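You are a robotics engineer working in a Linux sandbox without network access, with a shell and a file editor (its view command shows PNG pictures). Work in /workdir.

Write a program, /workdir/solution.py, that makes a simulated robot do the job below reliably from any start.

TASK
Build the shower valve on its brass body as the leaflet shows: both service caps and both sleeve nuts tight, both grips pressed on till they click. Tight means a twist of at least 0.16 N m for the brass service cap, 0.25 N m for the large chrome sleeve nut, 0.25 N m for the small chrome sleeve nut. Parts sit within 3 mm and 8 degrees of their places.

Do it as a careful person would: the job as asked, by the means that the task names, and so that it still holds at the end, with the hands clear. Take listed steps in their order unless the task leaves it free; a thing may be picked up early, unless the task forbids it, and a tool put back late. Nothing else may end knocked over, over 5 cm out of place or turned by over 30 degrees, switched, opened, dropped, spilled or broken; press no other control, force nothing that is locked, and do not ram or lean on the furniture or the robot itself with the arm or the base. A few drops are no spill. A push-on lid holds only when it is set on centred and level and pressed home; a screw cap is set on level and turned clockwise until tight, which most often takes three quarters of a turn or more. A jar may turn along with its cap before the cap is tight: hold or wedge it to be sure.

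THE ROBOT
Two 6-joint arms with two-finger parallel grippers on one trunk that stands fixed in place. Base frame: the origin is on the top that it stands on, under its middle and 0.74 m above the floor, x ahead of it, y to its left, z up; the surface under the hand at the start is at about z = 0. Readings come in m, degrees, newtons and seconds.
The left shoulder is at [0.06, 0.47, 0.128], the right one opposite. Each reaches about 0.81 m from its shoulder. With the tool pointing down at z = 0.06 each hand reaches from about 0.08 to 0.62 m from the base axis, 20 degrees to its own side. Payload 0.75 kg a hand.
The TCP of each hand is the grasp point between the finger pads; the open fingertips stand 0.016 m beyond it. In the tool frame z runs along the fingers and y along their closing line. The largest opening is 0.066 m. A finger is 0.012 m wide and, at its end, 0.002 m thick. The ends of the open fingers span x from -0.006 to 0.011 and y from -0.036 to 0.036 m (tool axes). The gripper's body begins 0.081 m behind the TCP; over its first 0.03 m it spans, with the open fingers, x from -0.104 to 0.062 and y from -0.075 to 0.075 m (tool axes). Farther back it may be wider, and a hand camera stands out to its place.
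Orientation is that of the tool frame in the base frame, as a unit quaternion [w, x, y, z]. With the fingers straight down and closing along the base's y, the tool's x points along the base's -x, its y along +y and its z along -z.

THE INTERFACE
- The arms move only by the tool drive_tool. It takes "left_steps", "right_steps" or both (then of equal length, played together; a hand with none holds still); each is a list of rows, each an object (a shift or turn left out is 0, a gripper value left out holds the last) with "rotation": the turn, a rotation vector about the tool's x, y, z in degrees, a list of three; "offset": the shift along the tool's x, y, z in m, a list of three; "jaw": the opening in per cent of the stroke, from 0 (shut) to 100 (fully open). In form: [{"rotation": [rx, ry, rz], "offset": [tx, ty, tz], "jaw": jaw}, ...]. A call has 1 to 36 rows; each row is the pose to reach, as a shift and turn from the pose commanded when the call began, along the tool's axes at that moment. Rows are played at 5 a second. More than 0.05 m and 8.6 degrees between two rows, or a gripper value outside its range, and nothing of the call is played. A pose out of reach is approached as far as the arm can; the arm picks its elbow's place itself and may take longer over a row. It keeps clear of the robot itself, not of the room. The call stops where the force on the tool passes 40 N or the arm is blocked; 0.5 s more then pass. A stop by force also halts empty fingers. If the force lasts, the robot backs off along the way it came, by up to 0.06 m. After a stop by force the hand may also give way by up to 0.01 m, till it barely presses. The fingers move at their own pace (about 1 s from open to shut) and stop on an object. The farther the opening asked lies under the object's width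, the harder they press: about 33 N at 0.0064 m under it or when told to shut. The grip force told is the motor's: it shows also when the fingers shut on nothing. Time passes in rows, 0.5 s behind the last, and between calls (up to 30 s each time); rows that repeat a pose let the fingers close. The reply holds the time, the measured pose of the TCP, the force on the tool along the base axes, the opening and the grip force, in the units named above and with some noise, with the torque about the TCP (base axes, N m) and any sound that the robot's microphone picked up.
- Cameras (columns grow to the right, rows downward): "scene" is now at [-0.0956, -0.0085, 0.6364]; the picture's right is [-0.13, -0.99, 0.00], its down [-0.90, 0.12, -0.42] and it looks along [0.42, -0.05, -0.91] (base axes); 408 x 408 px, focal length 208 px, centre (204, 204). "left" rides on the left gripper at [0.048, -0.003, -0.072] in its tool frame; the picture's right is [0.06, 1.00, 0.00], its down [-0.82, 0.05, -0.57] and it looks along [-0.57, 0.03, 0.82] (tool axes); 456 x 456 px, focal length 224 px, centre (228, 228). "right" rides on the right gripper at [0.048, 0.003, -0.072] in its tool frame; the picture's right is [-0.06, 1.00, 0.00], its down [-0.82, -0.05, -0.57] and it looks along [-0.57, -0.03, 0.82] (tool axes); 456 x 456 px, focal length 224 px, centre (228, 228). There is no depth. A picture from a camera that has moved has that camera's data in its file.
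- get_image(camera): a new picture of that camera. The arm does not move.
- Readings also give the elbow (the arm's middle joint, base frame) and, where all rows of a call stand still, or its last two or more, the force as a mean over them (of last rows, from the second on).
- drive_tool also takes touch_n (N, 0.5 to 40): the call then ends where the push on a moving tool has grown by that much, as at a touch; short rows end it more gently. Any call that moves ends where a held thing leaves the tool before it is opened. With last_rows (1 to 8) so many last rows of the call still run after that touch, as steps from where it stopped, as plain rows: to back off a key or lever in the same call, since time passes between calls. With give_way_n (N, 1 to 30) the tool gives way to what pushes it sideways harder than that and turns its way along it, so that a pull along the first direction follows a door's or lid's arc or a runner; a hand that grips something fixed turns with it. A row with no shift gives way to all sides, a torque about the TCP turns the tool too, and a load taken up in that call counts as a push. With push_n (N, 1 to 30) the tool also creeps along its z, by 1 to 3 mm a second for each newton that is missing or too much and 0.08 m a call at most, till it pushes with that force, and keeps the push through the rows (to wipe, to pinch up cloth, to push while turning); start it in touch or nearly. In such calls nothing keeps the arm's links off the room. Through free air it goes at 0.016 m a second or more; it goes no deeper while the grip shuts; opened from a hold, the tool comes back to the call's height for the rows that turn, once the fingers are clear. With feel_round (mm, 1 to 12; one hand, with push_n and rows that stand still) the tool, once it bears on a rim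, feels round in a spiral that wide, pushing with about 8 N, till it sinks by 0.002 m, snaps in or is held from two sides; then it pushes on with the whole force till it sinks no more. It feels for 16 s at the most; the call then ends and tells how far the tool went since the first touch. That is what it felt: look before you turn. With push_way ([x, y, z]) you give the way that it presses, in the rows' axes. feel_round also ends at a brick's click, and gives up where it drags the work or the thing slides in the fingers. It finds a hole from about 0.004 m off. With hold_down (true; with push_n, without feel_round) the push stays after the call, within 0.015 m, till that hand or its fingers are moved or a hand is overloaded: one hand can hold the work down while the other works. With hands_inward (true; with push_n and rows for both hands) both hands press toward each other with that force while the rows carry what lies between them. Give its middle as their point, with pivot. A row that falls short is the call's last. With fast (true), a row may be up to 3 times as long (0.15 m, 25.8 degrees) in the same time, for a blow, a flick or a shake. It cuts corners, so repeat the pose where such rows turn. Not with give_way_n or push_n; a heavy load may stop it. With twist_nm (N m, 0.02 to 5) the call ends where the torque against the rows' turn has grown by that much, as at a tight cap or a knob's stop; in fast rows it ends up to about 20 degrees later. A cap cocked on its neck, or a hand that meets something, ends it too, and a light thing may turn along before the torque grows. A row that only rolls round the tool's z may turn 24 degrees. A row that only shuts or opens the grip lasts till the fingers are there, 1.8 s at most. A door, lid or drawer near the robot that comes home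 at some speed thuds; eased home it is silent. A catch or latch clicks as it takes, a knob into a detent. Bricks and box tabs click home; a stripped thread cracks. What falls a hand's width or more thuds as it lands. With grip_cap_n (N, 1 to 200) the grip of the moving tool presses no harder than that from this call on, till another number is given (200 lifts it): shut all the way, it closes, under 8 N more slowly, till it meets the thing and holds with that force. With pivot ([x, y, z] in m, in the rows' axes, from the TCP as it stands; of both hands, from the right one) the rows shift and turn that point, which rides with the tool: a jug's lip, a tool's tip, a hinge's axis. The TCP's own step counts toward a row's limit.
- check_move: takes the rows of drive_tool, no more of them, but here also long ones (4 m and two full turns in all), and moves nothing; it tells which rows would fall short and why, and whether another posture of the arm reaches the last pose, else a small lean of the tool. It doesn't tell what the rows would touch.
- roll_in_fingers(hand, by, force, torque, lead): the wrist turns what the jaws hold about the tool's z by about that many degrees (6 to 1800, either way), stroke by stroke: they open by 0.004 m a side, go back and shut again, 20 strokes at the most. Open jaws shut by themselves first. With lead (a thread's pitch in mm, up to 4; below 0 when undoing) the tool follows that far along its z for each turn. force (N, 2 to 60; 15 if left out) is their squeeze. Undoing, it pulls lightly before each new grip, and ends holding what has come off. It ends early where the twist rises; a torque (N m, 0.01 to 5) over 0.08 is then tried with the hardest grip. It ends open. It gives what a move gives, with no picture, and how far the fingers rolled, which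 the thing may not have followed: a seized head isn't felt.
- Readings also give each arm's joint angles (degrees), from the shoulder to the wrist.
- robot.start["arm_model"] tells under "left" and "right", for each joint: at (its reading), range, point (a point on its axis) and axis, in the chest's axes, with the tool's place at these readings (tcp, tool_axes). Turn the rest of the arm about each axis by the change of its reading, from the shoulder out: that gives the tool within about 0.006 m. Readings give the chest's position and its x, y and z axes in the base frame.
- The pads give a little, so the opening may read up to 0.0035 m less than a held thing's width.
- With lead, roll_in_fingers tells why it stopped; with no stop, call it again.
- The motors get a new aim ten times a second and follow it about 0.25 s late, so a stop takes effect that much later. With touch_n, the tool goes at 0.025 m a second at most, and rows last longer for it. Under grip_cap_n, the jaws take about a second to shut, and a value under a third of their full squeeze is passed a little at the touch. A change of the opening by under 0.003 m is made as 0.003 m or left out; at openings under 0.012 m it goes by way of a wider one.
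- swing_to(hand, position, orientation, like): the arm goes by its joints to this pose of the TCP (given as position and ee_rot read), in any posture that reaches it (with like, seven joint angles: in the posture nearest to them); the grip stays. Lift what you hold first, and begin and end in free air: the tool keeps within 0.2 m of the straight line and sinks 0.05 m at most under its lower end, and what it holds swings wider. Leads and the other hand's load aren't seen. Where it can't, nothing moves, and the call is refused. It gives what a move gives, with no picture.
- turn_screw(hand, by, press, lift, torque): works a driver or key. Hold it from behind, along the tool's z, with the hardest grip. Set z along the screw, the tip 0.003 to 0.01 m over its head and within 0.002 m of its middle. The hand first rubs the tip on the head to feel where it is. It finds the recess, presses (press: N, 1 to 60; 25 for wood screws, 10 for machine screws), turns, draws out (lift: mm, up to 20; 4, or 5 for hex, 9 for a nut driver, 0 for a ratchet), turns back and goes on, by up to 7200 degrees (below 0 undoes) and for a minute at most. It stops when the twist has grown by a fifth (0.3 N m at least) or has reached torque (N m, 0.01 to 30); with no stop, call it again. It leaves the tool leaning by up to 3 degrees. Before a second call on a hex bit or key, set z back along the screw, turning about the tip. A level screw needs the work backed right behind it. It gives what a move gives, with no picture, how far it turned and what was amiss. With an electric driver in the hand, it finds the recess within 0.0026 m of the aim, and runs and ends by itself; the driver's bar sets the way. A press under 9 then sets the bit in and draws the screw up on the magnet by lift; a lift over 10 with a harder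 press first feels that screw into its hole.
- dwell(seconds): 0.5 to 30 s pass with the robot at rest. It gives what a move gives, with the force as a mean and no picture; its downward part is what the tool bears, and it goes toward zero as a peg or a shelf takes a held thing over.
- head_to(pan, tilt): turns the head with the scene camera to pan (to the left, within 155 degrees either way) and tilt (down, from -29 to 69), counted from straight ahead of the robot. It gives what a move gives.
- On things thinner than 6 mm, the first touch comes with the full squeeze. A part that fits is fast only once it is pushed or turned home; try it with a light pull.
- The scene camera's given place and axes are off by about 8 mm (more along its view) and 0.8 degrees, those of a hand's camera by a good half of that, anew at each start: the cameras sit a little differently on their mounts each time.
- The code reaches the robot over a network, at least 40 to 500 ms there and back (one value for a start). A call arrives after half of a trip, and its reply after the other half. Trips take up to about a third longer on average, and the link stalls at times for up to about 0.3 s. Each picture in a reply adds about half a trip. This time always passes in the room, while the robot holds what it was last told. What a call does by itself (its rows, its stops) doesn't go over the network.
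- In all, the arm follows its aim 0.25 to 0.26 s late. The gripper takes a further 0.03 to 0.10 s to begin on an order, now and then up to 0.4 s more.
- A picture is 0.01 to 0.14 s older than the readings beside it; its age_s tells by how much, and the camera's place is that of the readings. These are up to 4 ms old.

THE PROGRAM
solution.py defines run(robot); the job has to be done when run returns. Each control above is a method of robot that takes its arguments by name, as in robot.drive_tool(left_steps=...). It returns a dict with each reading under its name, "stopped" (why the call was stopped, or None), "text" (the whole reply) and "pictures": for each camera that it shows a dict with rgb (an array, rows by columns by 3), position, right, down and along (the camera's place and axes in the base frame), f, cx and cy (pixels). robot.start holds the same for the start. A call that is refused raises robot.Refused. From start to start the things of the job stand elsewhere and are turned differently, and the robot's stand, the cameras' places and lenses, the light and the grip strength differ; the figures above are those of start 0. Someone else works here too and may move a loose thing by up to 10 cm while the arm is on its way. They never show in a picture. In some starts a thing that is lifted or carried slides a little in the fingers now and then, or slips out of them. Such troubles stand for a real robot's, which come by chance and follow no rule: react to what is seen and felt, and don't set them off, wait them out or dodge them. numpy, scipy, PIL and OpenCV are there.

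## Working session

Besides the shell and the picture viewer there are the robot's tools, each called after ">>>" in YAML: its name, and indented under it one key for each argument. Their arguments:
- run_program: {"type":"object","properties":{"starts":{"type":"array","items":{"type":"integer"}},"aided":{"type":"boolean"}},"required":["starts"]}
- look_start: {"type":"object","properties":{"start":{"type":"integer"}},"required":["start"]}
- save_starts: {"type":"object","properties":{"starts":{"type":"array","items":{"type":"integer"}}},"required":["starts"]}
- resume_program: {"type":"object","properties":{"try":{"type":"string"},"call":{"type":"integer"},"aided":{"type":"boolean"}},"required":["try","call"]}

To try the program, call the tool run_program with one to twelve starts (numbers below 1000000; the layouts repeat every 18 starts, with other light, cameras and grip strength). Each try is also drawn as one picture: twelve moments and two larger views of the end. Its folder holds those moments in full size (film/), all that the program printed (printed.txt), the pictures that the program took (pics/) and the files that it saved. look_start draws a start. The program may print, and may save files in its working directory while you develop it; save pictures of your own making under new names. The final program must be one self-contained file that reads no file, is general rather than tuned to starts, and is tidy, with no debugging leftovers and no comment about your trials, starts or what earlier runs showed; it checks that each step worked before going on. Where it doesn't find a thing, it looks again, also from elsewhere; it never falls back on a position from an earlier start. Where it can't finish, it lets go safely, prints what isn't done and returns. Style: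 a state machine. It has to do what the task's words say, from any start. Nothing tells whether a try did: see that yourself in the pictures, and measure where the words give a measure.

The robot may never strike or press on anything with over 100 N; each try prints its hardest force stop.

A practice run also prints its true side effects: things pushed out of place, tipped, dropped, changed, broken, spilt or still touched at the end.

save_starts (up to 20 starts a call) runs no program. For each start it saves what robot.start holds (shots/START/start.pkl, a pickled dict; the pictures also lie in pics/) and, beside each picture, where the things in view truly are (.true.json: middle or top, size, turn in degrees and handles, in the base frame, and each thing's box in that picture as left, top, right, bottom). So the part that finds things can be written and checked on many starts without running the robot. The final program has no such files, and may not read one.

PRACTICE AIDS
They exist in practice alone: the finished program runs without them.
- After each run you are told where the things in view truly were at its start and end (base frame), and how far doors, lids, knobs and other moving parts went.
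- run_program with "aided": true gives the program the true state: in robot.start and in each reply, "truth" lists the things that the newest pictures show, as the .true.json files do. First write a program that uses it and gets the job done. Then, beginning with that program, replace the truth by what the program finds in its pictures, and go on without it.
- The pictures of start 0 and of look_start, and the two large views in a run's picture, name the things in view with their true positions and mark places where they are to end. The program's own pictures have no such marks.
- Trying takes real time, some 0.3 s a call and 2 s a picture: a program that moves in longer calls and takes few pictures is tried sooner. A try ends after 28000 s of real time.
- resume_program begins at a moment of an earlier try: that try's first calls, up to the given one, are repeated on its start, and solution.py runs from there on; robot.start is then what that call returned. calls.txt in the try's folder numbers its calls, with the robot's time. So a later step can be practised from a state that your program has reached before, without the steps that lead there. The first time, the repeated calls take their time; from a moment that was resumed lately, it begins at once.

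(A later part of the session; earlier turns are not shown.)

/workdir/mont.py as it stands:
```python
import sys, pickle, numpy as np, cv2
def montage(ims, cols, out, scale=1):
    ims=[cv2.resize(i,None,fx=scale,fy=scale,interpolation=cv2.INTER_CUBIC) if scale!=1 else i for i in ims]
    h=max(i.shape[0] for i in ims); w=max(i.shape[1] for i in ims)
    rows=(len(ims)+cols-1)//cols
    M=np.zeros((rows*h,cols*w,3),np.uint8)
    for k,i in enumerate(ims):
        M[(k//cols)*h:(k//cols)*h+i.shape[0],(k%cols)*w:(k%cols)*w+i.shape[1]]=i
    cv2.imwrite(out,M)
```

View /workdir/v/sc0.png

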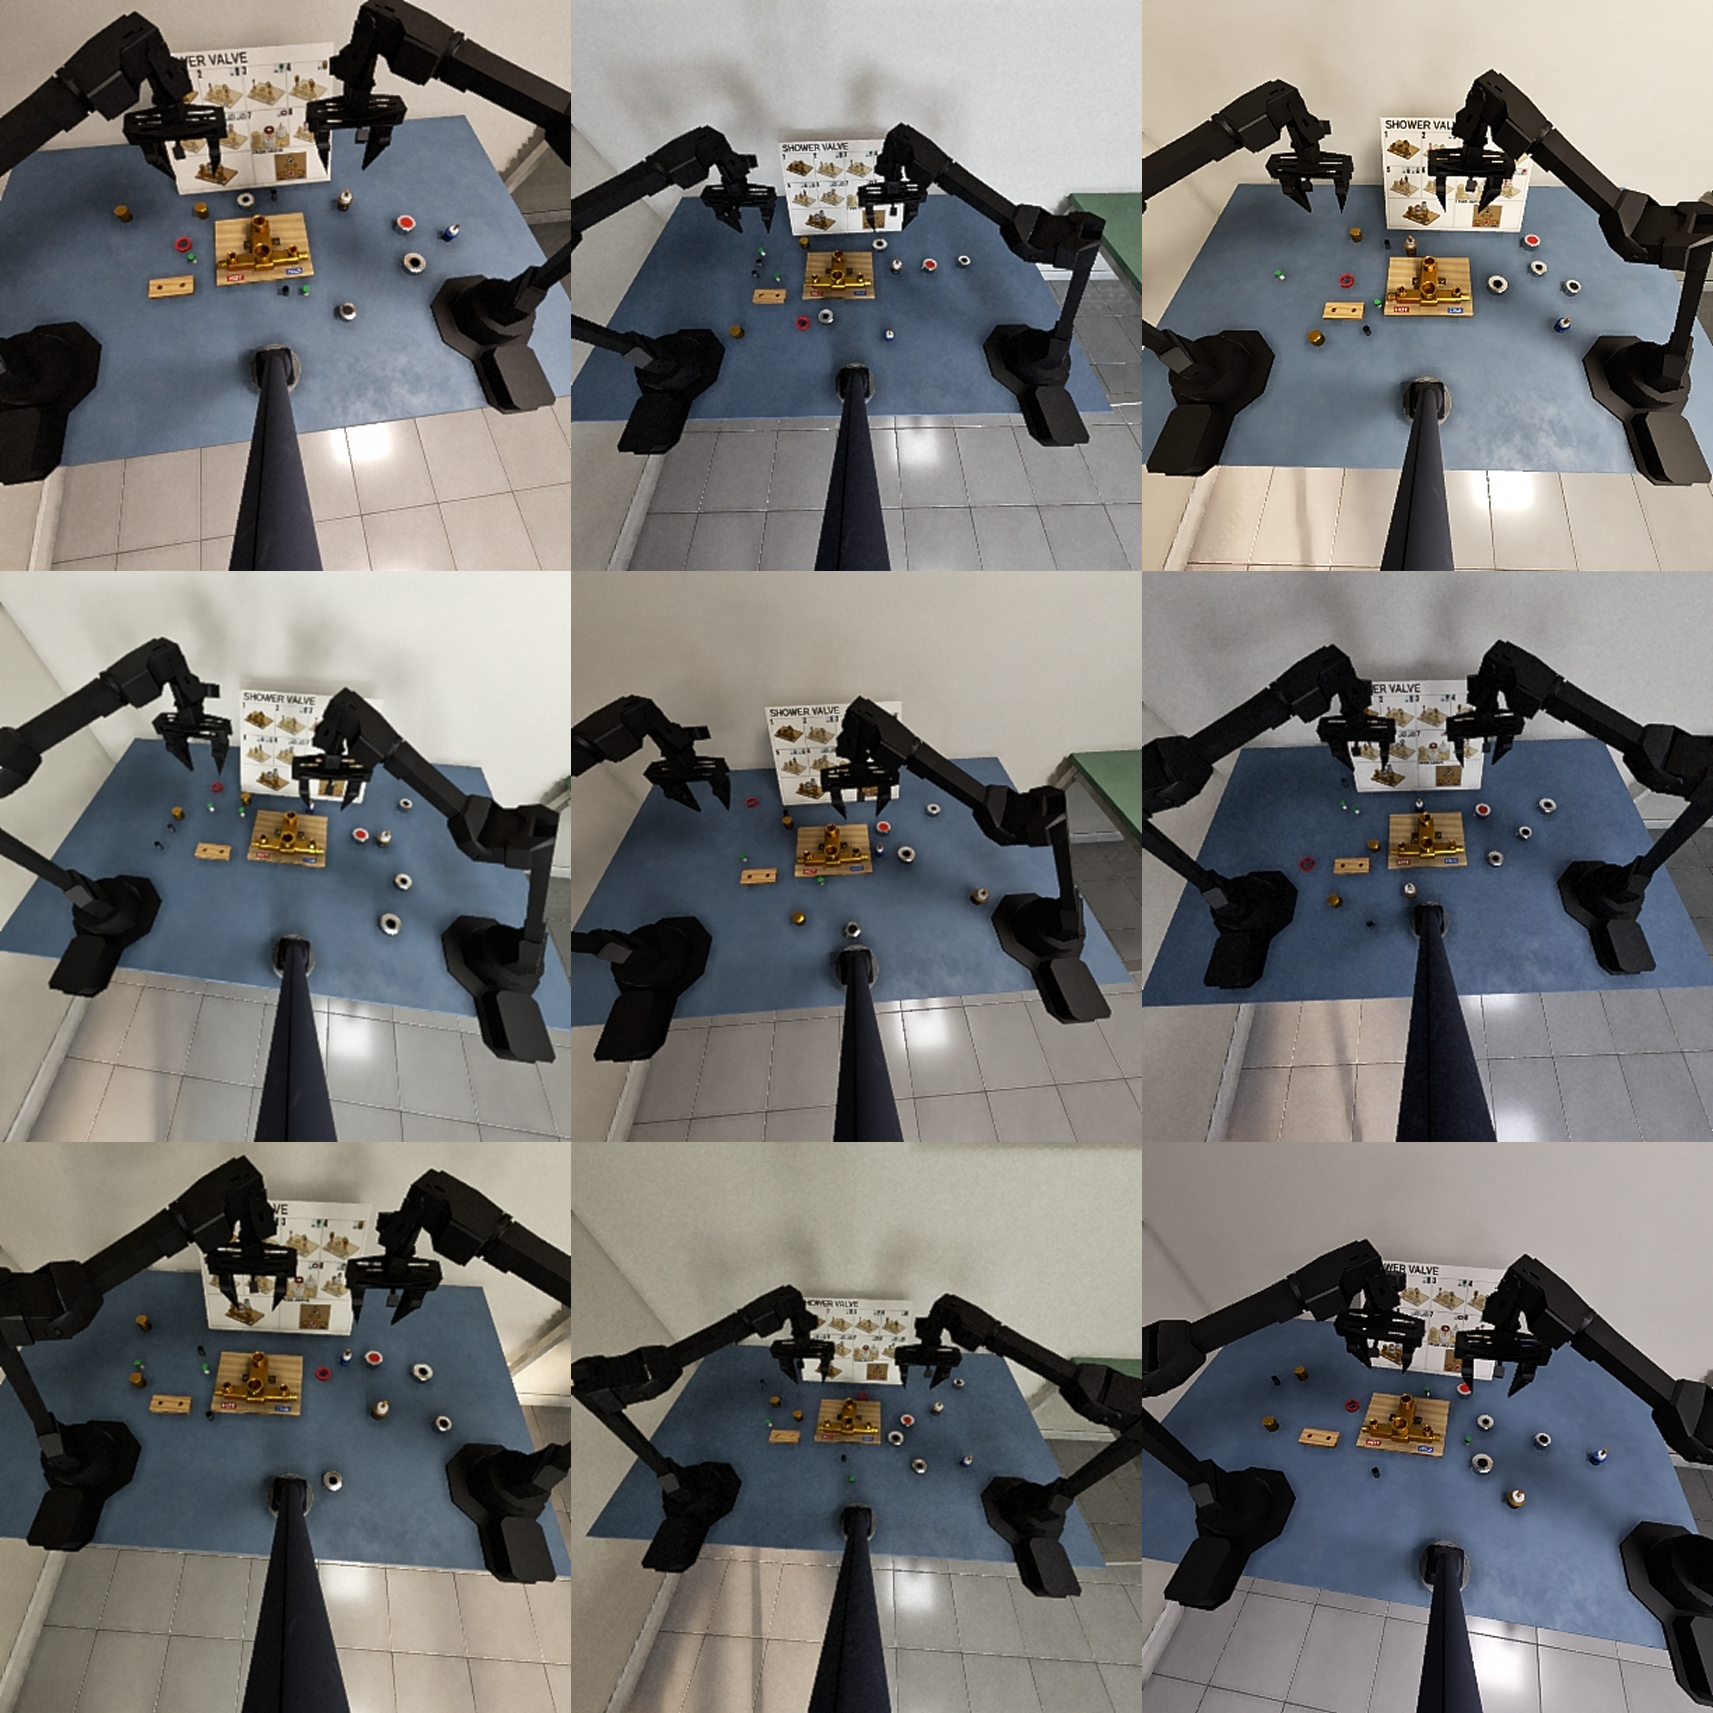

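View /workdir/v/sc9.png

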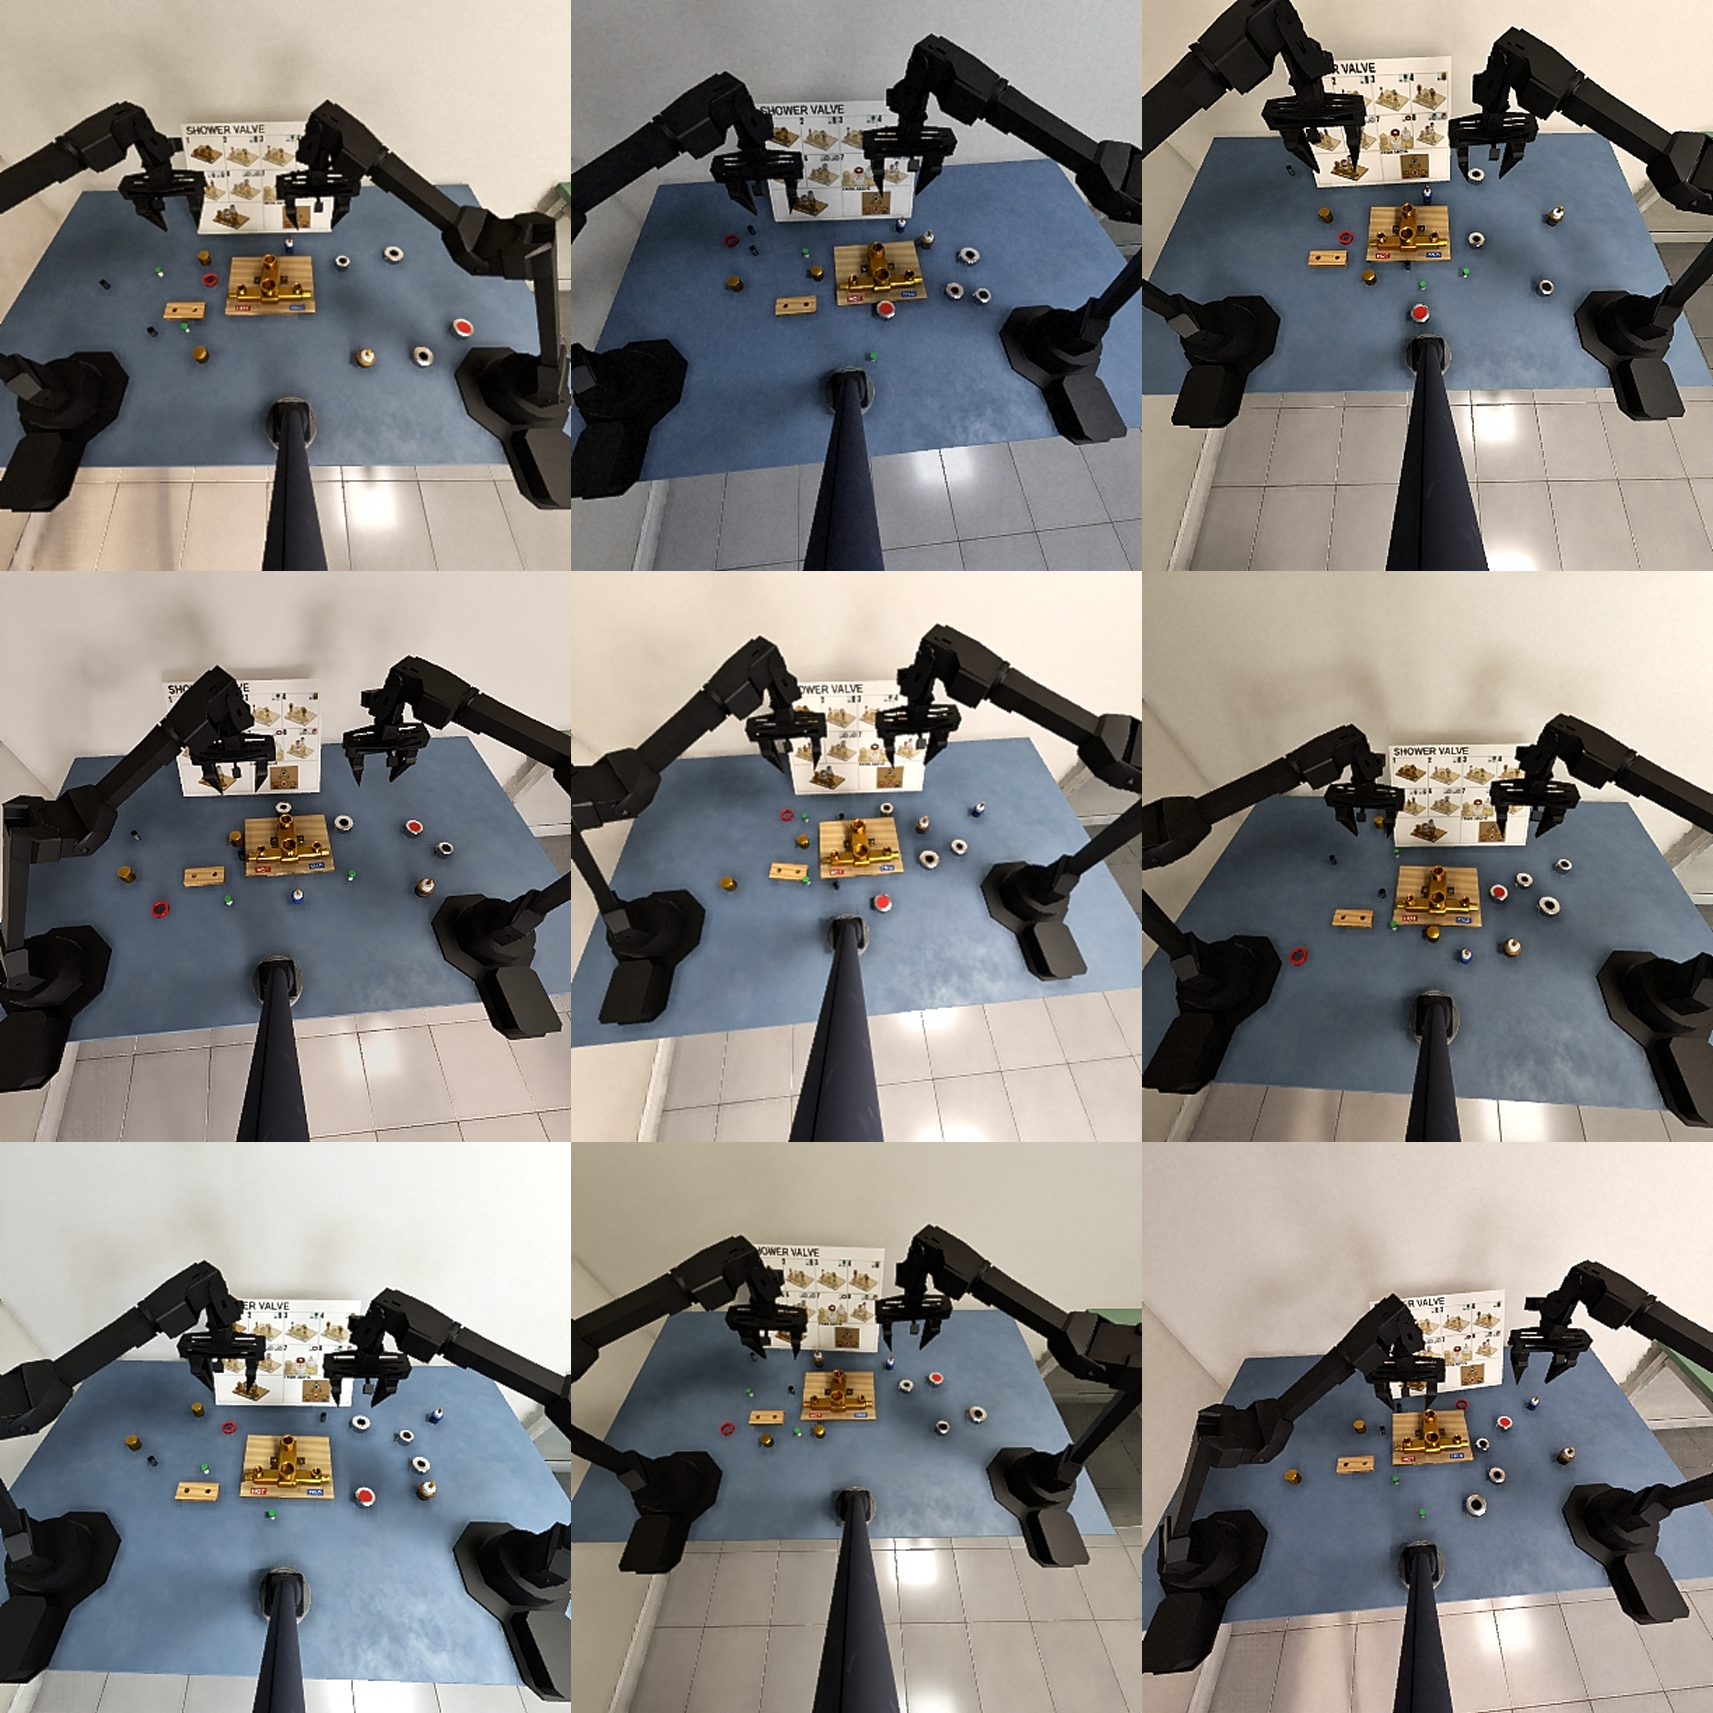

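```bash
cd /workdir; cat > lib0.py <<'E'
import numpy as np, pickle, json
from scipy.spatial.transform import Rotation as Rot
def q2R(q): return Rot.from_quat([q[1],q[2],q[3],q[0]]).as_matrix()
def R2q(R):
    x,y,z,w=Rot.from_matrix(R).as_quat(); return [float(w),float(x),float(y),float(z)]
DOWN=np.diag([-1.,1,-1])
def Rz(a): return Rot.from_euler('z',a,degrees=True).as_matrix()
def Ry(a): return Rot.from_euler('y',a,degrees=True).as_matrix()
def Rx(a): return Rot.from_euler('x',a,degrees=True).as_matrix()
class Arm:
    def __init__(s,robot,side):
        s.robot=robot; s.side=side; s.r=robot.start
        s.p=np.array(s.r[side+'_position']); s.R=q2R(s.r[side+'_ee_rot']); s.jaw=100
    def pos(s): return np.array(s.r[s.side+'_position'])
    def rot(s): return q2R(s.r[s.side+'_ee_rot'])
    def go(s,p=None,R=None,jaw=None,step=0.03,ang=7,hold=0,**kw):
        p=s.p if p is None else np.array(p,float); R=s.R if R is None else R
        d=s.R.T@(p-s.p); rv=Rot.from_matrix(s.R.T@R).as_rotvec(degrees=True)
        n=max(1,int(np.ceil(np.linalg.norm(d)/step)),int(np.ceil(np.linalg.norm(rv)/ang)))
        if jaw is not None: s.jaw=jaw
        rows=[dict(offset=(d*min(k,n)/n).tolist(),rotation=(rv*min(k,n)/n).tolist(),jaw=s.jaw) for k in range(1,n+1+hold)]
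        s.r=s.robot.drive_tool(**{s.side+'_steps':rows},**kw)
        s.p=p; s.R=R
        return s.r
    def pic(s,cam=None):
        r=s.robot.get_image(camera=cam or s.side); s.r=r
        return r['pictures'][cam or s.side]
E
cat lib0.py > solution.py; cat >> solution.py <<'E'
def run(robot):
    print(robot.start.keys()); print(robot.start.get('truth'))
    L=Arm(robot,'left'); Ra=Arm(robot,'right')
    r=Ra.go([0.3,-0.35,0.24]); print(r['text']); print(r.keys(), r['pictures'].keys())
    for z,x in ((0.235,0.53),(0.17,0.48),(0.10,0.435)):
        for y in (0.13,0.0,-0.13):
            r=L.go([x,y,z],Ry(-20)@DOWN,hold=1)
            print(r['stopped'],L.pos(),L.p,r['left_joint angles'])
            L.pic()
    L.go([0.35,0.0,0.2],DOWN)
    r=L.go([0.30,0.0,0.15],Ry(30)@DOWN,hold=1); L.pic(); print(L.r['text']); print(L.r.get('truth'))
    L.go([0.30,0.0,0.11],DOWN,hold=1); L.pic()
    L.go([0.24,0.0,0.11],DOWN,hold=1); L.pic()
E
```

```text
(no output)
```

>>> run_program:
  starts: [0]
  aided: true

```text
start 0: the program ran to its end; ended at 30 s after 26 calls; force stops 0; side effects: none; picture: runs/003_start0/film.png
truly, at the start (base frame, m): mesh strainer middle [0.458, -0.046, 0.015], turned 143.0 degrees; mesh strainer middle [0.175, -0.043, 0.015], turned -142.0 degrees; green check valve middle [0.287, 0.17, 0.014], turned 65.0 degrees; thermostat cartridge middle [0.406, -0.228, 0.033], turned -110.0 degrees; flow cartridge middle [0.276, -0.472, 0.029], turned 129.0 degrees; red stop ring middle [0.337, 0.196, 0.005], turned -92.0 degrees; brass service cap middle [0.428, 0.146, 0.017], turned -79.0 degrees; brass service cap middle [0.442, 0.349, 0.017], turned -107.0 degrees; large chrome sleeve nut middle [0.208, -0.358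, 0.011], turned -17.0 degrees; temperature grip middle [0.319, -0.369, 0.014], turned 153.0 degrees; small chrome sleeve nut middle [0.447, 0.03, 0.011], turned 177.0 degrees; flow grip middle [0.105, -0.172, 0.014], turned -29.0 degrees; check valve holder middle [0.22, 0.22, 0.007], turned -90.0 degrees; leaflet middle [0.599, 0.0, 0.133], turned -90.0 degrees
truly, at the end (base frame, m): mesh strainer middle [0.458, -0.046, 0.015], turned 143.0 degrees; mesh strainer middle [0.175, -0.043, 0.015], turned -142.0 degrees; green check valve middle [0.287, 0.17, 0.014], turned 65.0 degrees; thermostat cartridge middle [0.406, -0.228, 0.033], turned -110.0 degrees; flow cartridge middle [0.276, -0.472, 0.029], turned 129.0 degrees; red stop ring middle [0.337, 0.196, 0.005], turned -92.0 degrees; brass service cap middle [0.428, 0.146, 0.017], turned -79.0 degrees; brass service cap middle [0.442, 0.349, 0.017], turned -107.0 degrees; large chrome sleeve nut middle [0.208, -0.358, 0.011], turned -17.0 degrees; temperature grip middle [0.319, -0.369, 0.014], turned 153.0 degrees; small chrome sleeve nut middle [0.447, 0.03, 0.011], turned 177.0 degrees; flow grip middle [0.105, -0.172, 0.014], turned -29.0 degrees; check valve holder middle [0.22, 0.22, 0.007], turned -90.0 degrees; leaflet middle [0.599, 0.0, 0.133], turned -90.0 degrees
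6  0.2568 0.1694] [0.48 0.   0.17] [31.3, 10.4, 0.0, 90.2, -10.9, 62.5, 35.0]
None [0.477  0.1263 0.1702] [ 0.48 -0.13  0.17] [44.4, 27.0, 0.0, 64.9, -14.0, 73.9, 46.6]
None [0.4321 0.3845 0.0941] [0.435 0.13  0.1  ] [15.3, -0.7, 0.0, 119.7, -6.8, 42.6, 19.8]
None [0.4314 0.2564 0.0996] [0.435 0.    0.1  ] [34.9, 7.8, 0.0, 107.7, -14.4, 48.6, 43.1]
None [0.4318 0.1255 0.1011] [ 0.435 -0.13   0.1  ] [48.5, 23.2, 0.0, 84.6, -16.8, 59.7, 55.5]
taken
[{'name': 'mesh strainer', 'centre': [0.458, -0.046, 0.015], 'size': [0.016, 0.016, 0.03], 'yaw': 143.0, 'tilt': 0, 'foot_top_z': [0.0, 0.03]}, {'name': 'mesh strainer', 'centre': [0.175, -0.043, 0.015], 'size': [0.016, 0.016, 0.03], 'yaw': -142.0, 'tilt': 0, 'foot_top_z': [0.0, 0.03]}, {'name': 'green check valve', 'centre': [0.287, 0.17, 0.014], 'size': [0.016, 0.016, 0.028], 'yaw': 65.0, 'tilt': 0, 'foot_top_z': [0.0, 0.028]}, {'name': 'thermostat cartridge', 'centre': [0.406, -0.228, 0.033], 'size': [0.039, 0.039, 0.066], 'yaw': -110.0, 'tilt': 0, 'foot_top_z': [0.0, 0.066]}, {'name': 'flow cartridge', 'centre': [0.276, -0.472, 0.029], 'size': [0.031, 0.031, 0.058], 'yaw': 129.0, 'tilt': 0, 'foot_top_z': [0.0, 0.058]}, {'name': 'red stop ring', 'centre': [0.337, 0.196, 0.005], 'size': [0.04, 0.04, 0.009], 'yaw': -92.0, 'tilt': 0, 'foot_top_z': [0.0, 0.009]}, {'name': 'brass service cap', 'centre': [0.428, 0.146, 0.017], 'size': [0.032, 0.032, 0.034], 'yaw': -79.0, 'tilt': 0, 'foot_top_z': [0.0, 0.034]}, {'name': 'brass service cap', 'centre': [0.442, 0.349, 0.017], 'size': [0.032, 0.032, 0.034], 'yaw': -107.0, 'tilt': 0, 'foot_top_z': [0.0, 0.034]}, {'name': 'large chrome sleeve nut', 'centre': [0.208, -0.358, 0.011], 'size': [0.052, 0.052, 0.022], 'yaw': -17.0, 'tilt': 0, 'foot_top_z': [0.0, 0.022]}, {'name': 'temperature grip',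 'centre': [0.319, -0.369, 0.014], 'size': [0.046, 0.046, 0.028], 'yaw': 153.0, 'tilt': 0, 'foot_top_z': [0.0, 0.028]}, {'name': 'small chrome sleeve nut', 'centre': [0.447, 0.03, 0.011], 'size': [0.044, 0.044, 0.022], 'yaw': 177.0, 'tilt': 0, 'foot_top_z': [0.0, 0.022]}, {'name': 'flow grip', 'centre': [0.105, -0.172, 0.014], 'size': [0.038, 0.038, 0.028], 'yaw': -29.0, 'tilt': 0, 'foot_top_z': [0.0, 0.028]}, {'name': 'check valve holder', 'centre': [0.22, 0.22, 0.007], 'size': [0.1, 0.044, 0.014], 'yaw': -90.0, 'tilt': 0, 'foot_top_z': [0.0, 0.014]}, {'name': 'leaflet', 'centre': [0.599, 0.0, 0.133], 'size': [0.42, 0.193, 0.265], 'yaw': -90.0, 'tilt': 0, 'foot_top_z': [0.0, 0.265]}]
```

```bash
cd /workdir; cut -c1-400 runs/003_start0/printed.txt | head -60; ls runs/003_start0 runs/003_start0/*/ | head -120; cat runs/003_start0/calls.txt | cut -c1-300
```

```text
dict_keys(['stopped', 'text', 'time_s', 'left_position', 'left_ee_rot', 'left_force', 'left_torque', 'left_opening', 'left_finger_force', 'left_joint angles', 'left_elbow', 'right_position', 'right_ee_rot', 'right_force', 'right_torque', 'right_opening', 'right_finger_force', 'right_joint angles', 'right_elbow', 'chest position', 'chest axes', 'head pan, tilt', 'truth', 'pictures', 'arm_model'])
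[{'name': 'mesh strainer', 'centre': [0.458, -0.046, 0.015], 'size': [0.016, 0.016, 0.03], 'yaw': 143.0, 'tilt': 0, 'foot_top_z': [0.0, 0.03]}, {'name': 'mesh strainer', 'centre': [0.175, -0.043, 0.015], 'size': [0.016, 0.016, 0.03], 'yaw': -142.0, 'tilt': 0, 'foot_top_z': [0.0, 0.03]}, {'name': 'green check valve', 'centre': [0.287, 0.17, 0.014], 'size': [0.016, 0.016, 0.028], 'yaw': 65.0, 'tilt'
time_s: 2.0
left_position: [0.3354, 0.1098, 0.2394]
left_ee_rot: [-0.003, 0.003, 1.0, 0.005]
left_force: [2.8, -5.1, 2.9]
left_torque: [0.19, 0.16, 0.02]
left_opening: 0.066
left_finger_force: 0.0
left_joint angles: [52.6, 20.4, 0.0, 59.9, 0.0, 100.5, 52.3]
left_elbow: [0.1568, 0.343, 0.3891]
right_position: [0.3001, -0.3476, 0.2391]
right_ee_rot: [-0.007, -0.002, 1.0, -0.003]
right_force: [5.6, 4.2, 2.8]
right_torque: [-0.12, 0.21, -0.04]
right_opening: 0.066
right_finger_force: 0.1
right_joint angles: [26.9, -16.3, 0.0, 105.1, 0.1, 92.1, 26.6]
right_elbow: [0.0359, -0.4821, 0.4331]
right joints allow a turn about the tool's z of: [140.0, -200.0]
chest position: [-0.0001, -0.0001, 0.128]
chest axes: [[1.0, 0.0, 0.0], [0.0, 1.0, 0.0], [0.0, 0.0, 1.0]]
head pan, tilt: [-7.5, 65.1]
dict_keys(['stopped', 'text', 'time_s', 'left_position', 'left_ee_rot', 'left_force', 'left_torque', 'left_opening', 'left_finger_force', 'left_joint angles', 'left_elbow', 'right_position', 'right_ee_rot', 'right_force', 'right_torque', 'right_opening', 'right_finger_force', 'right_joint angles', 'right_elbow', "right joints allow a turn about the tool's z of", 'chest position', 'chest axes', 'he
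None [0.5305 0.1307 0.2361] [0.53  0.13  0.235] [40.0, 46.6, 0.0, 16.9, -12.3, 101.1, 36.2]
None [0.5305 0.1282 0.2368] [0.53  0.    0.235] [40.2, 47.9, 0.0, 14.2, -12.5, 102.1, 36.3]
None [0.53   0.1266 0.236 ] [ 0.53  -0.13   0.235] [40.3, 48.6, 0.0, 13.1, -12.5, 102.5, 36.3]
None [0.479  0.3843 0.1619] [0.48 0.13 0.17] [13.4, 2.7, 0.0, 101.5, -4.7, 57.4, 15.6]
None [0.476  0.2568 0.1694] [0.48 0.   0.17] [31.3, 10.4, 0.0, 90.2, -10.9, 62.5, 35.0]
None [0.477  0.1263 0.1702] [ 0.48 -0.13  0.17] [44.4, 27.0, 0.0, 64.9, -14.0, 73.9, 46.6]
None [0.4321 0.3845 0.0941] [0.435 0.13  0.1  ] [15.3, -0.7, 0.0, 119.7, -6.8, 42.6, 19.8]
None [0.4314 0.2564 0.0996] [0.435 0.    0.1  ] [34.9, 7.8, 0.0, 107.7, -14.4, 48.6, 43.1]
None [0.4318 0.1255 0.1011] [ 0.435 -0.13   0.1  ] [48.5, 23.2, 0.0, 84.6, -16.8, 59.7, 55.5]
taken
[{'name': 'mesh strainer', 'centre': [0.458, -0.046, 0.015], 'size': [0.016, 0.016, 0.03], 'yaw': 143.0, 'tilt': 0, 'foot_top_z': [0.0, 0.03]}, {'name': 'mesh strainer', 'centre': [0.175, -0.043, 0.015], 'size': [0.016, 0.016, 0.03], 'yaw': -142.0, 'tilt': 0, 'foot_top_z': [0.0, 0.03]}, {'name': 'green check valve', 'centre': [0.287, 0.17, 0.014], 'size': [0.016, 0.016, 0.028], 'yaw': 65.0, 'tilt'
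runs/003_start0:
calls.txt
film
film.png
pics
printed.txt
solution.py

runs/003_start0/film/:
00_0s.png
01_5s.png
02_5s.png
03_12s.png
04_12s.png
05_17s.png
06_17s.png
07_24s.png
08_24s.png
09_30s.png
10_30s.png
11_30s.png

runs/003_start0/pics/:
000_left.json
000_left.png
000_right.json
000_right.png
000_scene.json
000_scene.png
003_left.json
003_left.png
006_left.json
006_left.png
008_left.json
008_left.png
010_left.json
010_left.png
013_left.json
013_left.png
015_left.json
015_left.png
018_left.json
018_left.png
020_left.json
020_left.png
022_left.json
022_left.png
026_left.json
026_left.png
028_left.json
028_left.png
031_left.json
031_left.png
1 2.0 s drive_tool
2 4.3 s drive_tool
3 4.5 s get_image
4 5.4 s drive_tool
5 5.6 s get_image
6 6.6 s drive_tool
7 6.8 s get_image
8 10.0 s drive_tool
9 10.1 s get_image
10 12.1 s drive_tool
11 12.3 s get_image
12 14.3 s drive_tool
13 14.4 s get_image
14 17.4 s drive_tool
15 17.6 s get_image
16 19.6 s drive_tool
17 19.8 s get_image
18 21.7 s drive_tool
19 21.9 s get_image
20 24.1 s drive_tool
21 26.0 s drive_tool
22 26.1 s get_image
23 28.1 s drive_tool
24 28.3 s get_image
25 29.7 s drive_tool
26 29.8 s get_image
```

View /workdir/runs/003_start0/film.png

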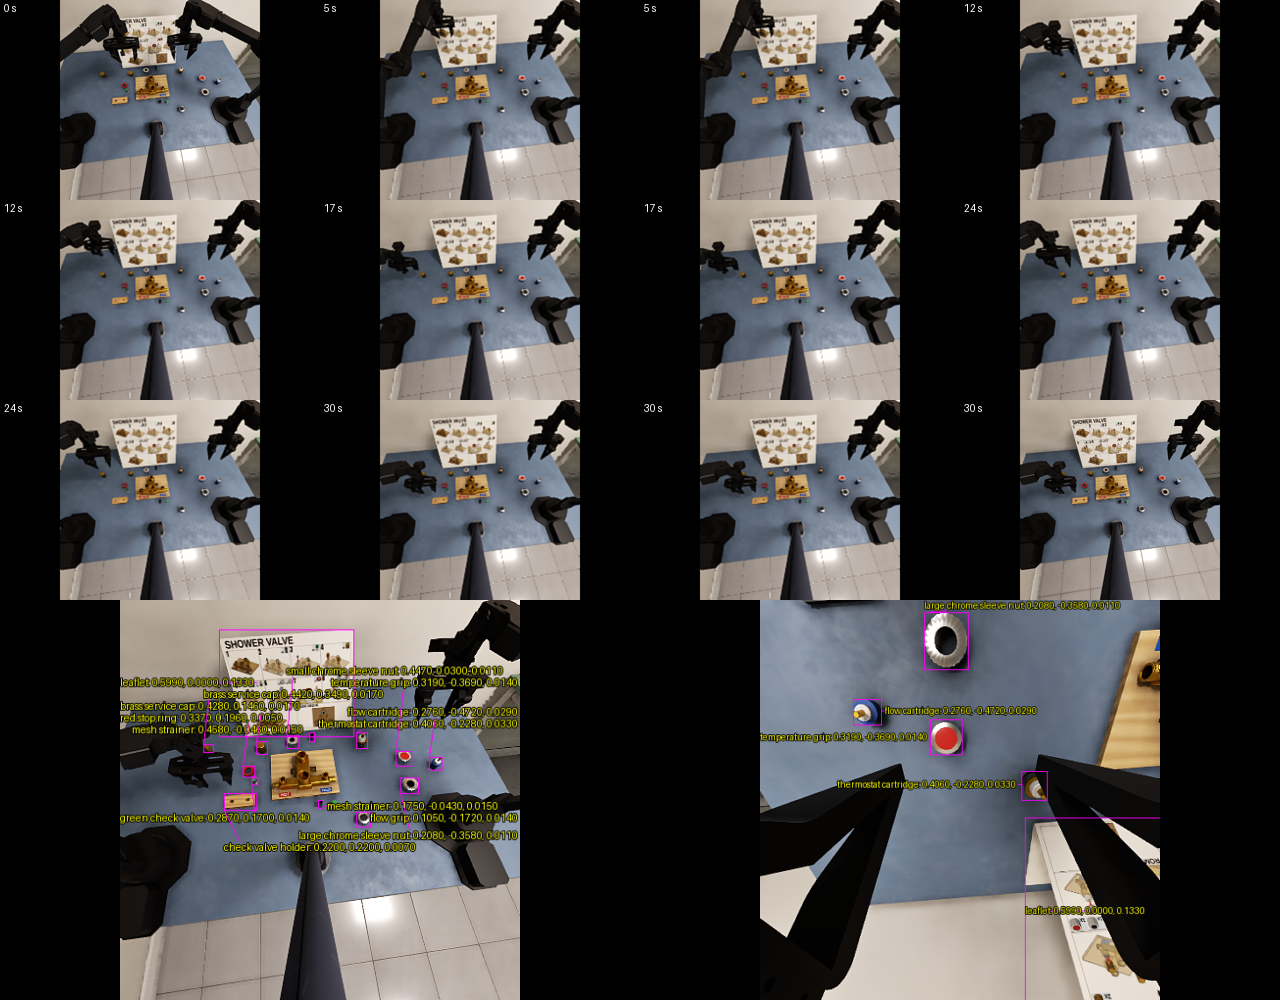

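```bash
cd /workdir; python3 -c "
from mont import *
ims=[cv2.imread(f'runs/003_start0/pics/{n}_left.png')[::-1,::-1] for n in ('003','015','022','020')]
montage(ims,2,'v/a.png',2)
"
```

```text
(no output)
```

View /workdir/v/a.png

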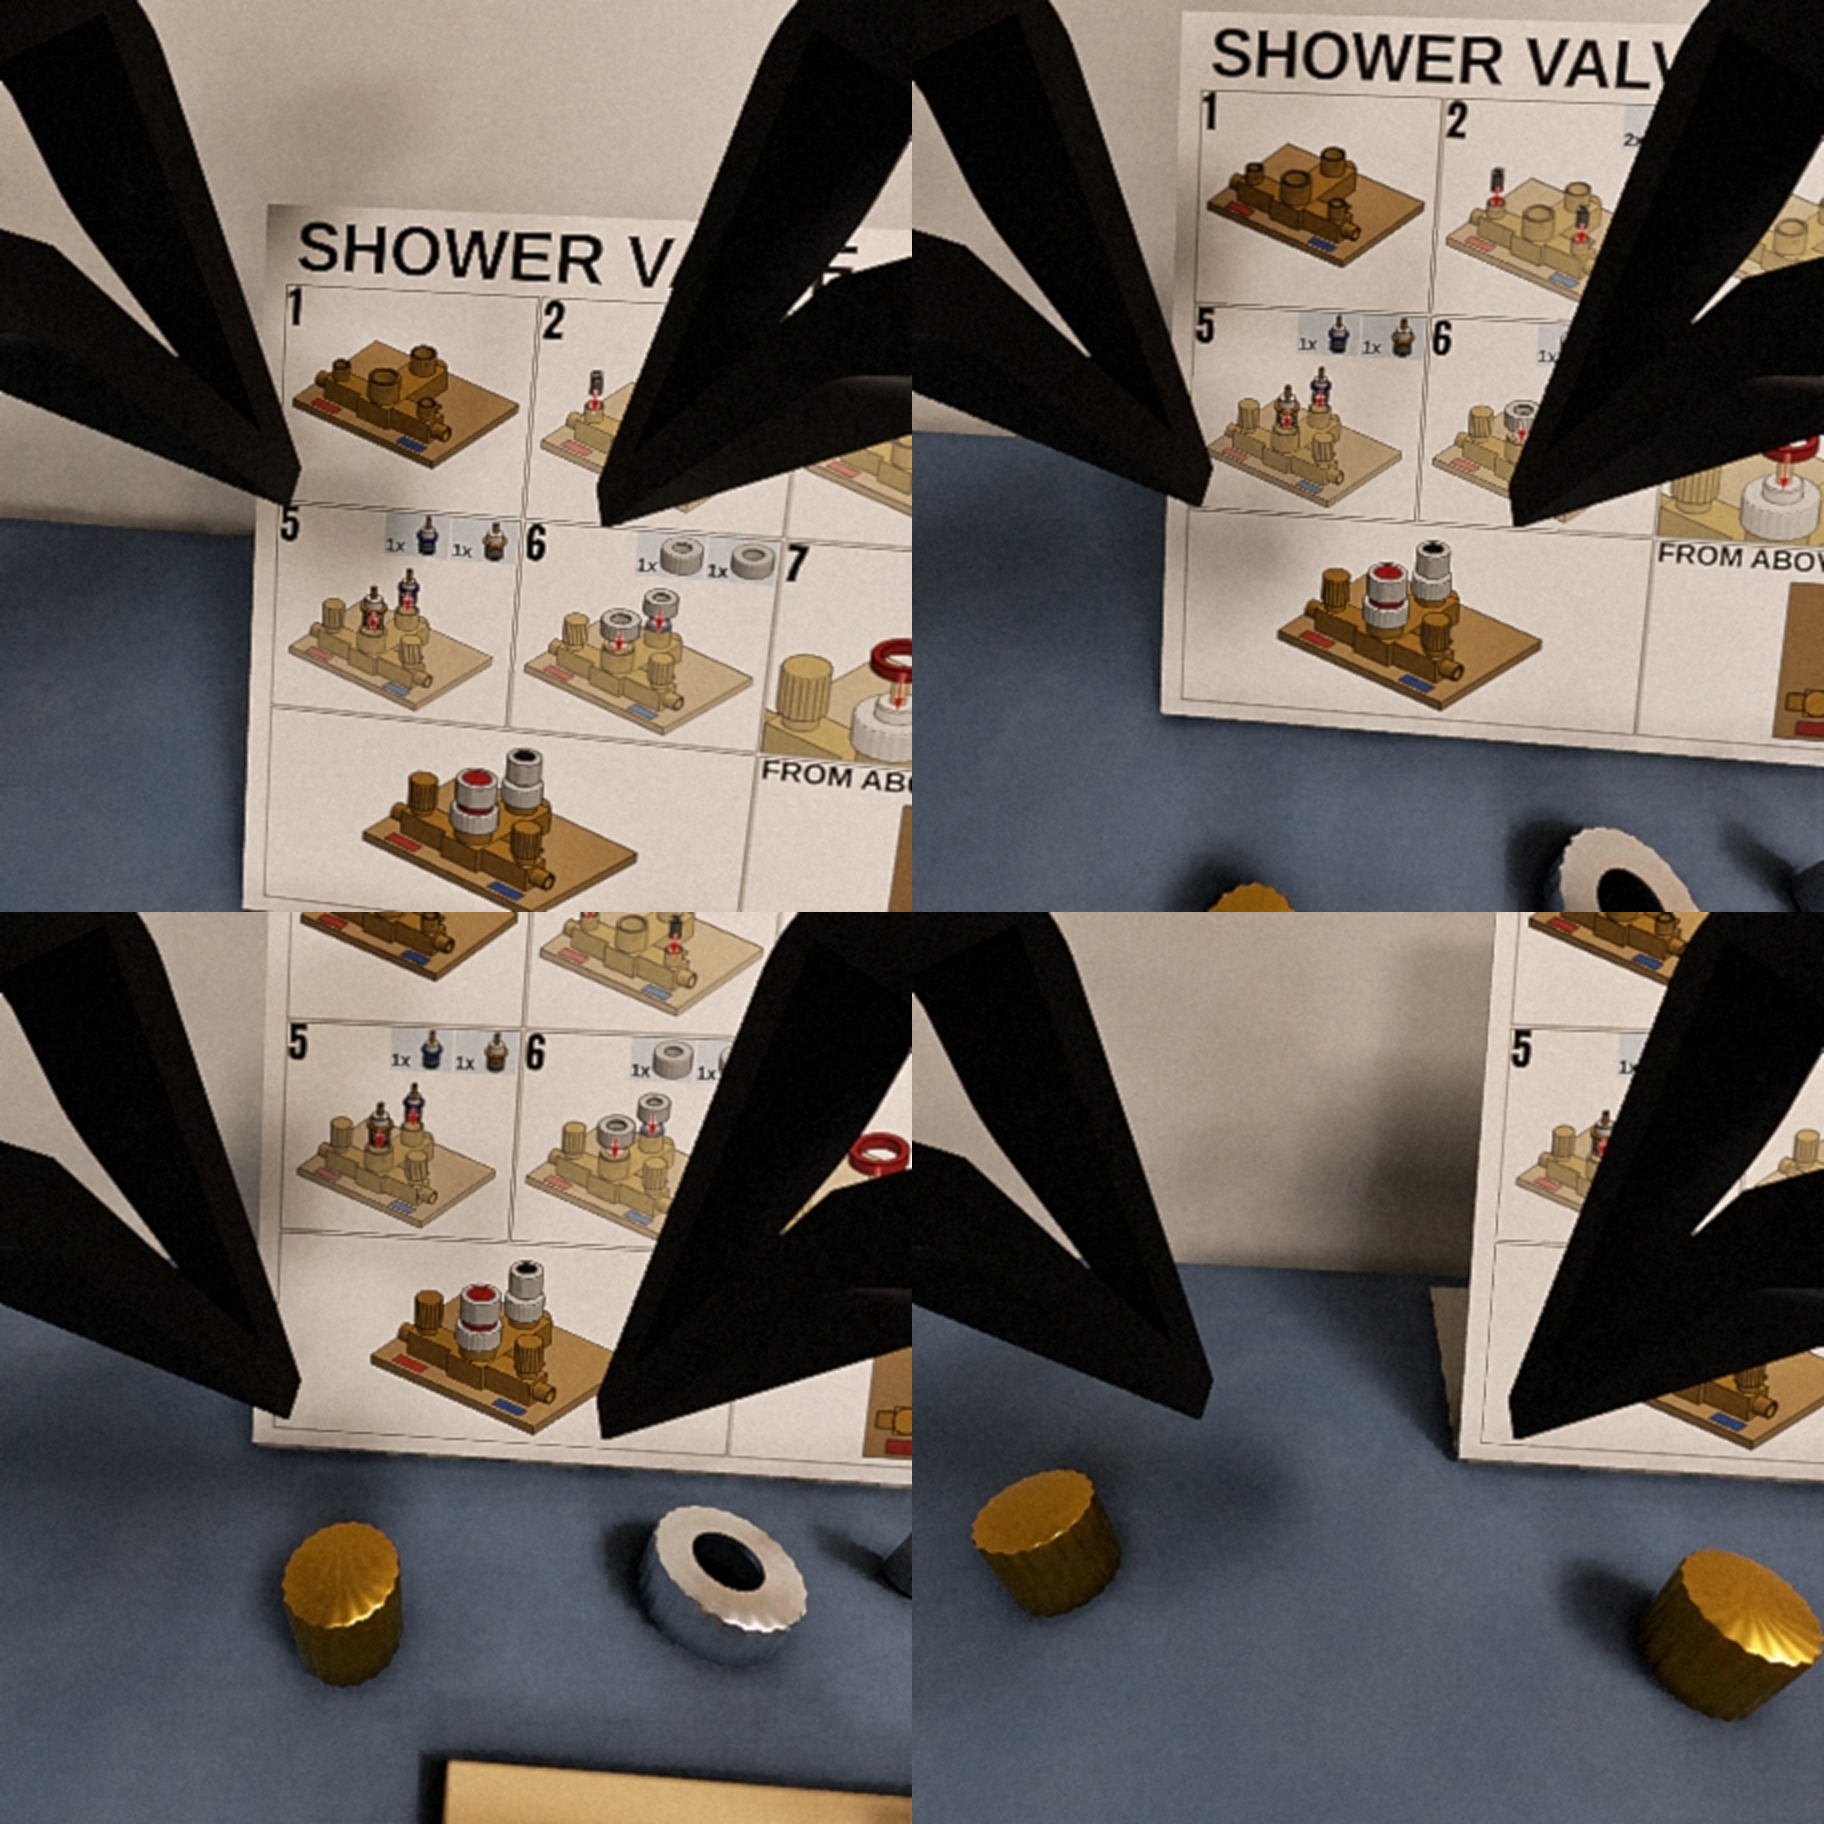

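```bash
cd /workdir; python3 - <<'E'
import json,numpy as np
def ray(n,u,v):
    c=json.load(open(f'runs/003_start0/pics/{n}_left.json'))
    u=455-u/2; v=455-v/2
    d=np.array(c['along'])+(u-228)/c['f']*np.array(c['right'])+(v-228)/c['f']*np.array(c['down'])
    return np.array(c['position']),d/np.linalg.norm(d)
def tri(rs):
    A=sum(np.eye(3)-np.outer(d,d) for o,d in rs); b=sum((np.eye(3)-np.outer(d,d))@o for o,d in rs); return np.linalg.solve(A,b)
print(tri([ray('003',268,205),ray('015',1183-912,12)]))
print(tri([ray('022',254,1441-912),ray('015',1161-912,713),ray('020',1460-912,1458-912)]))
E
cat > lib0.py <<'E'
import numpy as np, pickle, json
from scipy.spatial.transform import Rotation as Rot
np.set_printoptions(precision=4,suppress=True,linewidth=200)
def q2R(q): return Rot.from_quat([q[1],q[2],q[3],q[0]]).as_matrix()
def R2q(R):
    x,y,z,w=Rot.from_matrix(R).as_quat(); return [float(w),float(x),float(y),float(z)]
DOWN=np.diag([-1.,1,-1])
def Rz(a): return Rot.from_euler('z',a,degrees=True).as_matrix()
def Ry(a): return Rot.from_euler('y',a,degrees=True).as_matrix()
def Rx(a): return Rot.from_euler('x',a,degrees=True).as_matrix()
class Arm:
    def __init__(s,robot,side):
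        s.robot=robot; s.side=side; s.r=robot.start
        s.p=np.array(s.r[side+'_position']); s.R=q2R(s.r[side+'_ee_rot']); s.jaw=100
    def pos(s): return np.array(s.r[s.side+'_position'])
    def rot(s): return q2R(s.r[s.side+'_ee_rot'])
    def go(s,p=None,R=None,jaw=None,step=0.03,ang=7,hold=0,**kw):
        p=s.p if p is None else np.array(p,float); R=s.R if R is None else R
        d=s.R.T@(p-s.p); rv=Rot.from_matrix(s.R.T@R).as_rotvec(degrees=True)
        n=max(1,int(np.ceil(np.linalg.norm(d)/step)),int(np.ceil(np.linalg.norm(rv)/ang)))
        if jaw is not None: s.jaw=jaw
        rows=[dict(offset=(d*min(k,n)/n).tolist(),rotation=(rv*min(k,n)/n).tolist(),jaw=s.jaw) for k in range(1,n+1+hold)]
        s.r=s.robot.drive_tool(**{s.side+'_steps':rows},**kw)
        s.p=p; s.R=R
        if s.r['stopped'] or np.linalg.norm(s.pos()-p)>0.012:
            print('RESET',s.side,s.r['stopped'],s.pos(),p, s.r['text'].split('head pan')[1], s.r['text'].split('time_s')[0]); s.p=s.pos(); s.R=s.rot()
        return s.r
    def pic(s,cam=None):
        r=s.robot.get_image(camera=cam or s.side)
        return r['pictures'][cam or s.side]
E
```

```text
[0.66212518 0.21420934 0.26140679]
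[0.5009853  0.21522914 0.00607873]
```

```bash
cd /workdir; cat lib0.py > solution.py; cat >> solution.py <<'E'
def run(robot):
    L=Arm(robot,'left'); Ra=Arm(robot,'right')
    Ra.go([0.3,-0.3,0.24])
    o=np.array([0.503,0,0.003]); up=np.array([0.161,0,0.255]); up/=np.linalg.norm(up); nrm=np.array([-up[2],0,up[0]])
    for A,ys,yaw in ((L,(0.15,0.05),-12),(Ra,(-0.15,-0.05),12)):
        for h in (0.25,0.17,0.11):
            for y in ys:
                A.go(o+up*h+nrm*0.045+[0,y,0],Rz(yaw)@Ry(-50)@DOWN,hold=1); A.pic()
        A.go([0.35,ys[0],0.2],DOWN)
        A.go([0.3,ys[0]*2,0.2],DOWN)
    Ra.go([0.30,-0.02,0.13],DOWN,hold=1); Ra.pic()
    Ra.go([0.25,-0.0,0.11],DOWN,hold=1); Ra.pic()
    Ra.go([0.36,-0.02,0.11],DOWN,hold=1); Ra.pic()
    Ra.go([0.39,-0.228,0.1],DOWN,hold=1); Ra.pic()
    Ra.go([0.27,-0.40,0.1],DOWN,hold=1); Ra.pic()
    Ra.go([0.26,-0.47,0.09],DOWN,hold=1); Ra.pic()
    Ra.go([0.19,-0.358,0.07],DOWN,hold=1); Ra.pic()
    Ra.go([0.10,-0.172,0.07],DOWN,hold=1); Ra.pic()
    Ra.go([0.16,-0.06,0.07],DOWN,hold=1); Ra.pic()
    Ra.go([0.2,-0.3,0.2],DOWN,hold=1)
    L.go([0.20,0.2,0.07],DOWN,hold=1); L.pic()
    L.go([0.28,0.18,0.06],DOWN,hold=1); L.pic()
    L.go([0.26,0.17,0.04],Ry(-20)@DOWN,hold=1); L.pic()
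E
```

```text
(no output)
```

>>> run_program:
  starts: [0]

```text
start 0: the program ran to its end; ended at 66 s after 54 calls; force stops 0; side effects: none; picture: runs/004_start0/film.png
truly, at the start (base frame, m): mesh strainer middle [0.458, -0.046, 0.015], turned 143.0 degrees; mesh strainer middle [0.175, -0.043, 0.015], turned -142.0 degrees; green check valve middle [0.287, 0.17, 0.014], turned 65.0 degrees; thermostat cartridge middle [0.406, -0.228, 0.033], turned -110.0 degrees; flow cartridge middle [0.276, -0.472, 0.029], turned 129.0 degrees; red stop ring middle [0.337, 0.196, 0.005], turned -92.0 degrees; brass service cap middle [0.428, 0.146, 0.017], turned -79.0 degrees; brass service cap middle [0.442, 0.349, 0.017], turned -107.0 degrees; large chrome sleeve nut middle [0.208, -0.358, 0.011], turned -17.0 degrees; temperature grip middle [0.319, -0.369, 0.014], turned 153.0 degrees; small chrome sleeve nut middle [0.447, 0.03, 0.011], turned 177.0 degrees; flow grip middle [0.105, -0.172, 0.014], turned -29.0 degrees; check valve holder middle [0.22, 0.22, 0.007], turned -90.0 degrees; leaflet middle [0.599, 0.0, 0.133], turned -90.0 degrees
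truly, at the end (base frame, m): mesh strainer middle [0.458, -0.046, 0.015], turned 143.0 degrees; green check valve middle [0.169, -0.09, 0.014], turned 84.0 degrees; mesh strainer middle [0.175, -0.043, 0.015], turned -142.0 degrees; green check valve middle [0.287, 0.17, 0.014], turned 65.0 degrees; thermostat cartridge middle [0.406, -0.228, 0.033], turned -110.0 degrees; flow cartridge middle [0.276, -0.472, 0.029], turned 129.0 degrees; red stop ring middle [0.337, 0.196, 0.005], turned -92.0 degrees; brass service cap middle [0.428, 0.146, 0.017], turned -79.0 degrees; brass service cap middle [0.442, 0.349, 0.017], turned -107.0 degrees; large chrome sleeve nut middle [0.208, -0.358, 0.011], turned -17.0 degrees; temperature grip middle [0.319, -0.369, 0.014], turned 153.0 degrees; small chrome sleeve nut middle [0.447, 0.03, 0.011], turned 177.0 degrees; flow grip middle [0.105, -0.172, 0.014], turned -29.0 degrees; check valve holder middle [0.22, 0.22, 0.007], turned -90.0 degrees; leaflet middle [0.601, 0.002, 0.133], turned -89.0 degrees
RESET left None [0.5567 0.1494 0.1586] [0.5557 0.15   0.1708] , tilt: [-7.5, 65.1] 
RESET left None [0.5521 0.0516 0.1856] [0.5557 0.05   0.1708] , tilt: [-7.5, 65.1]
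```

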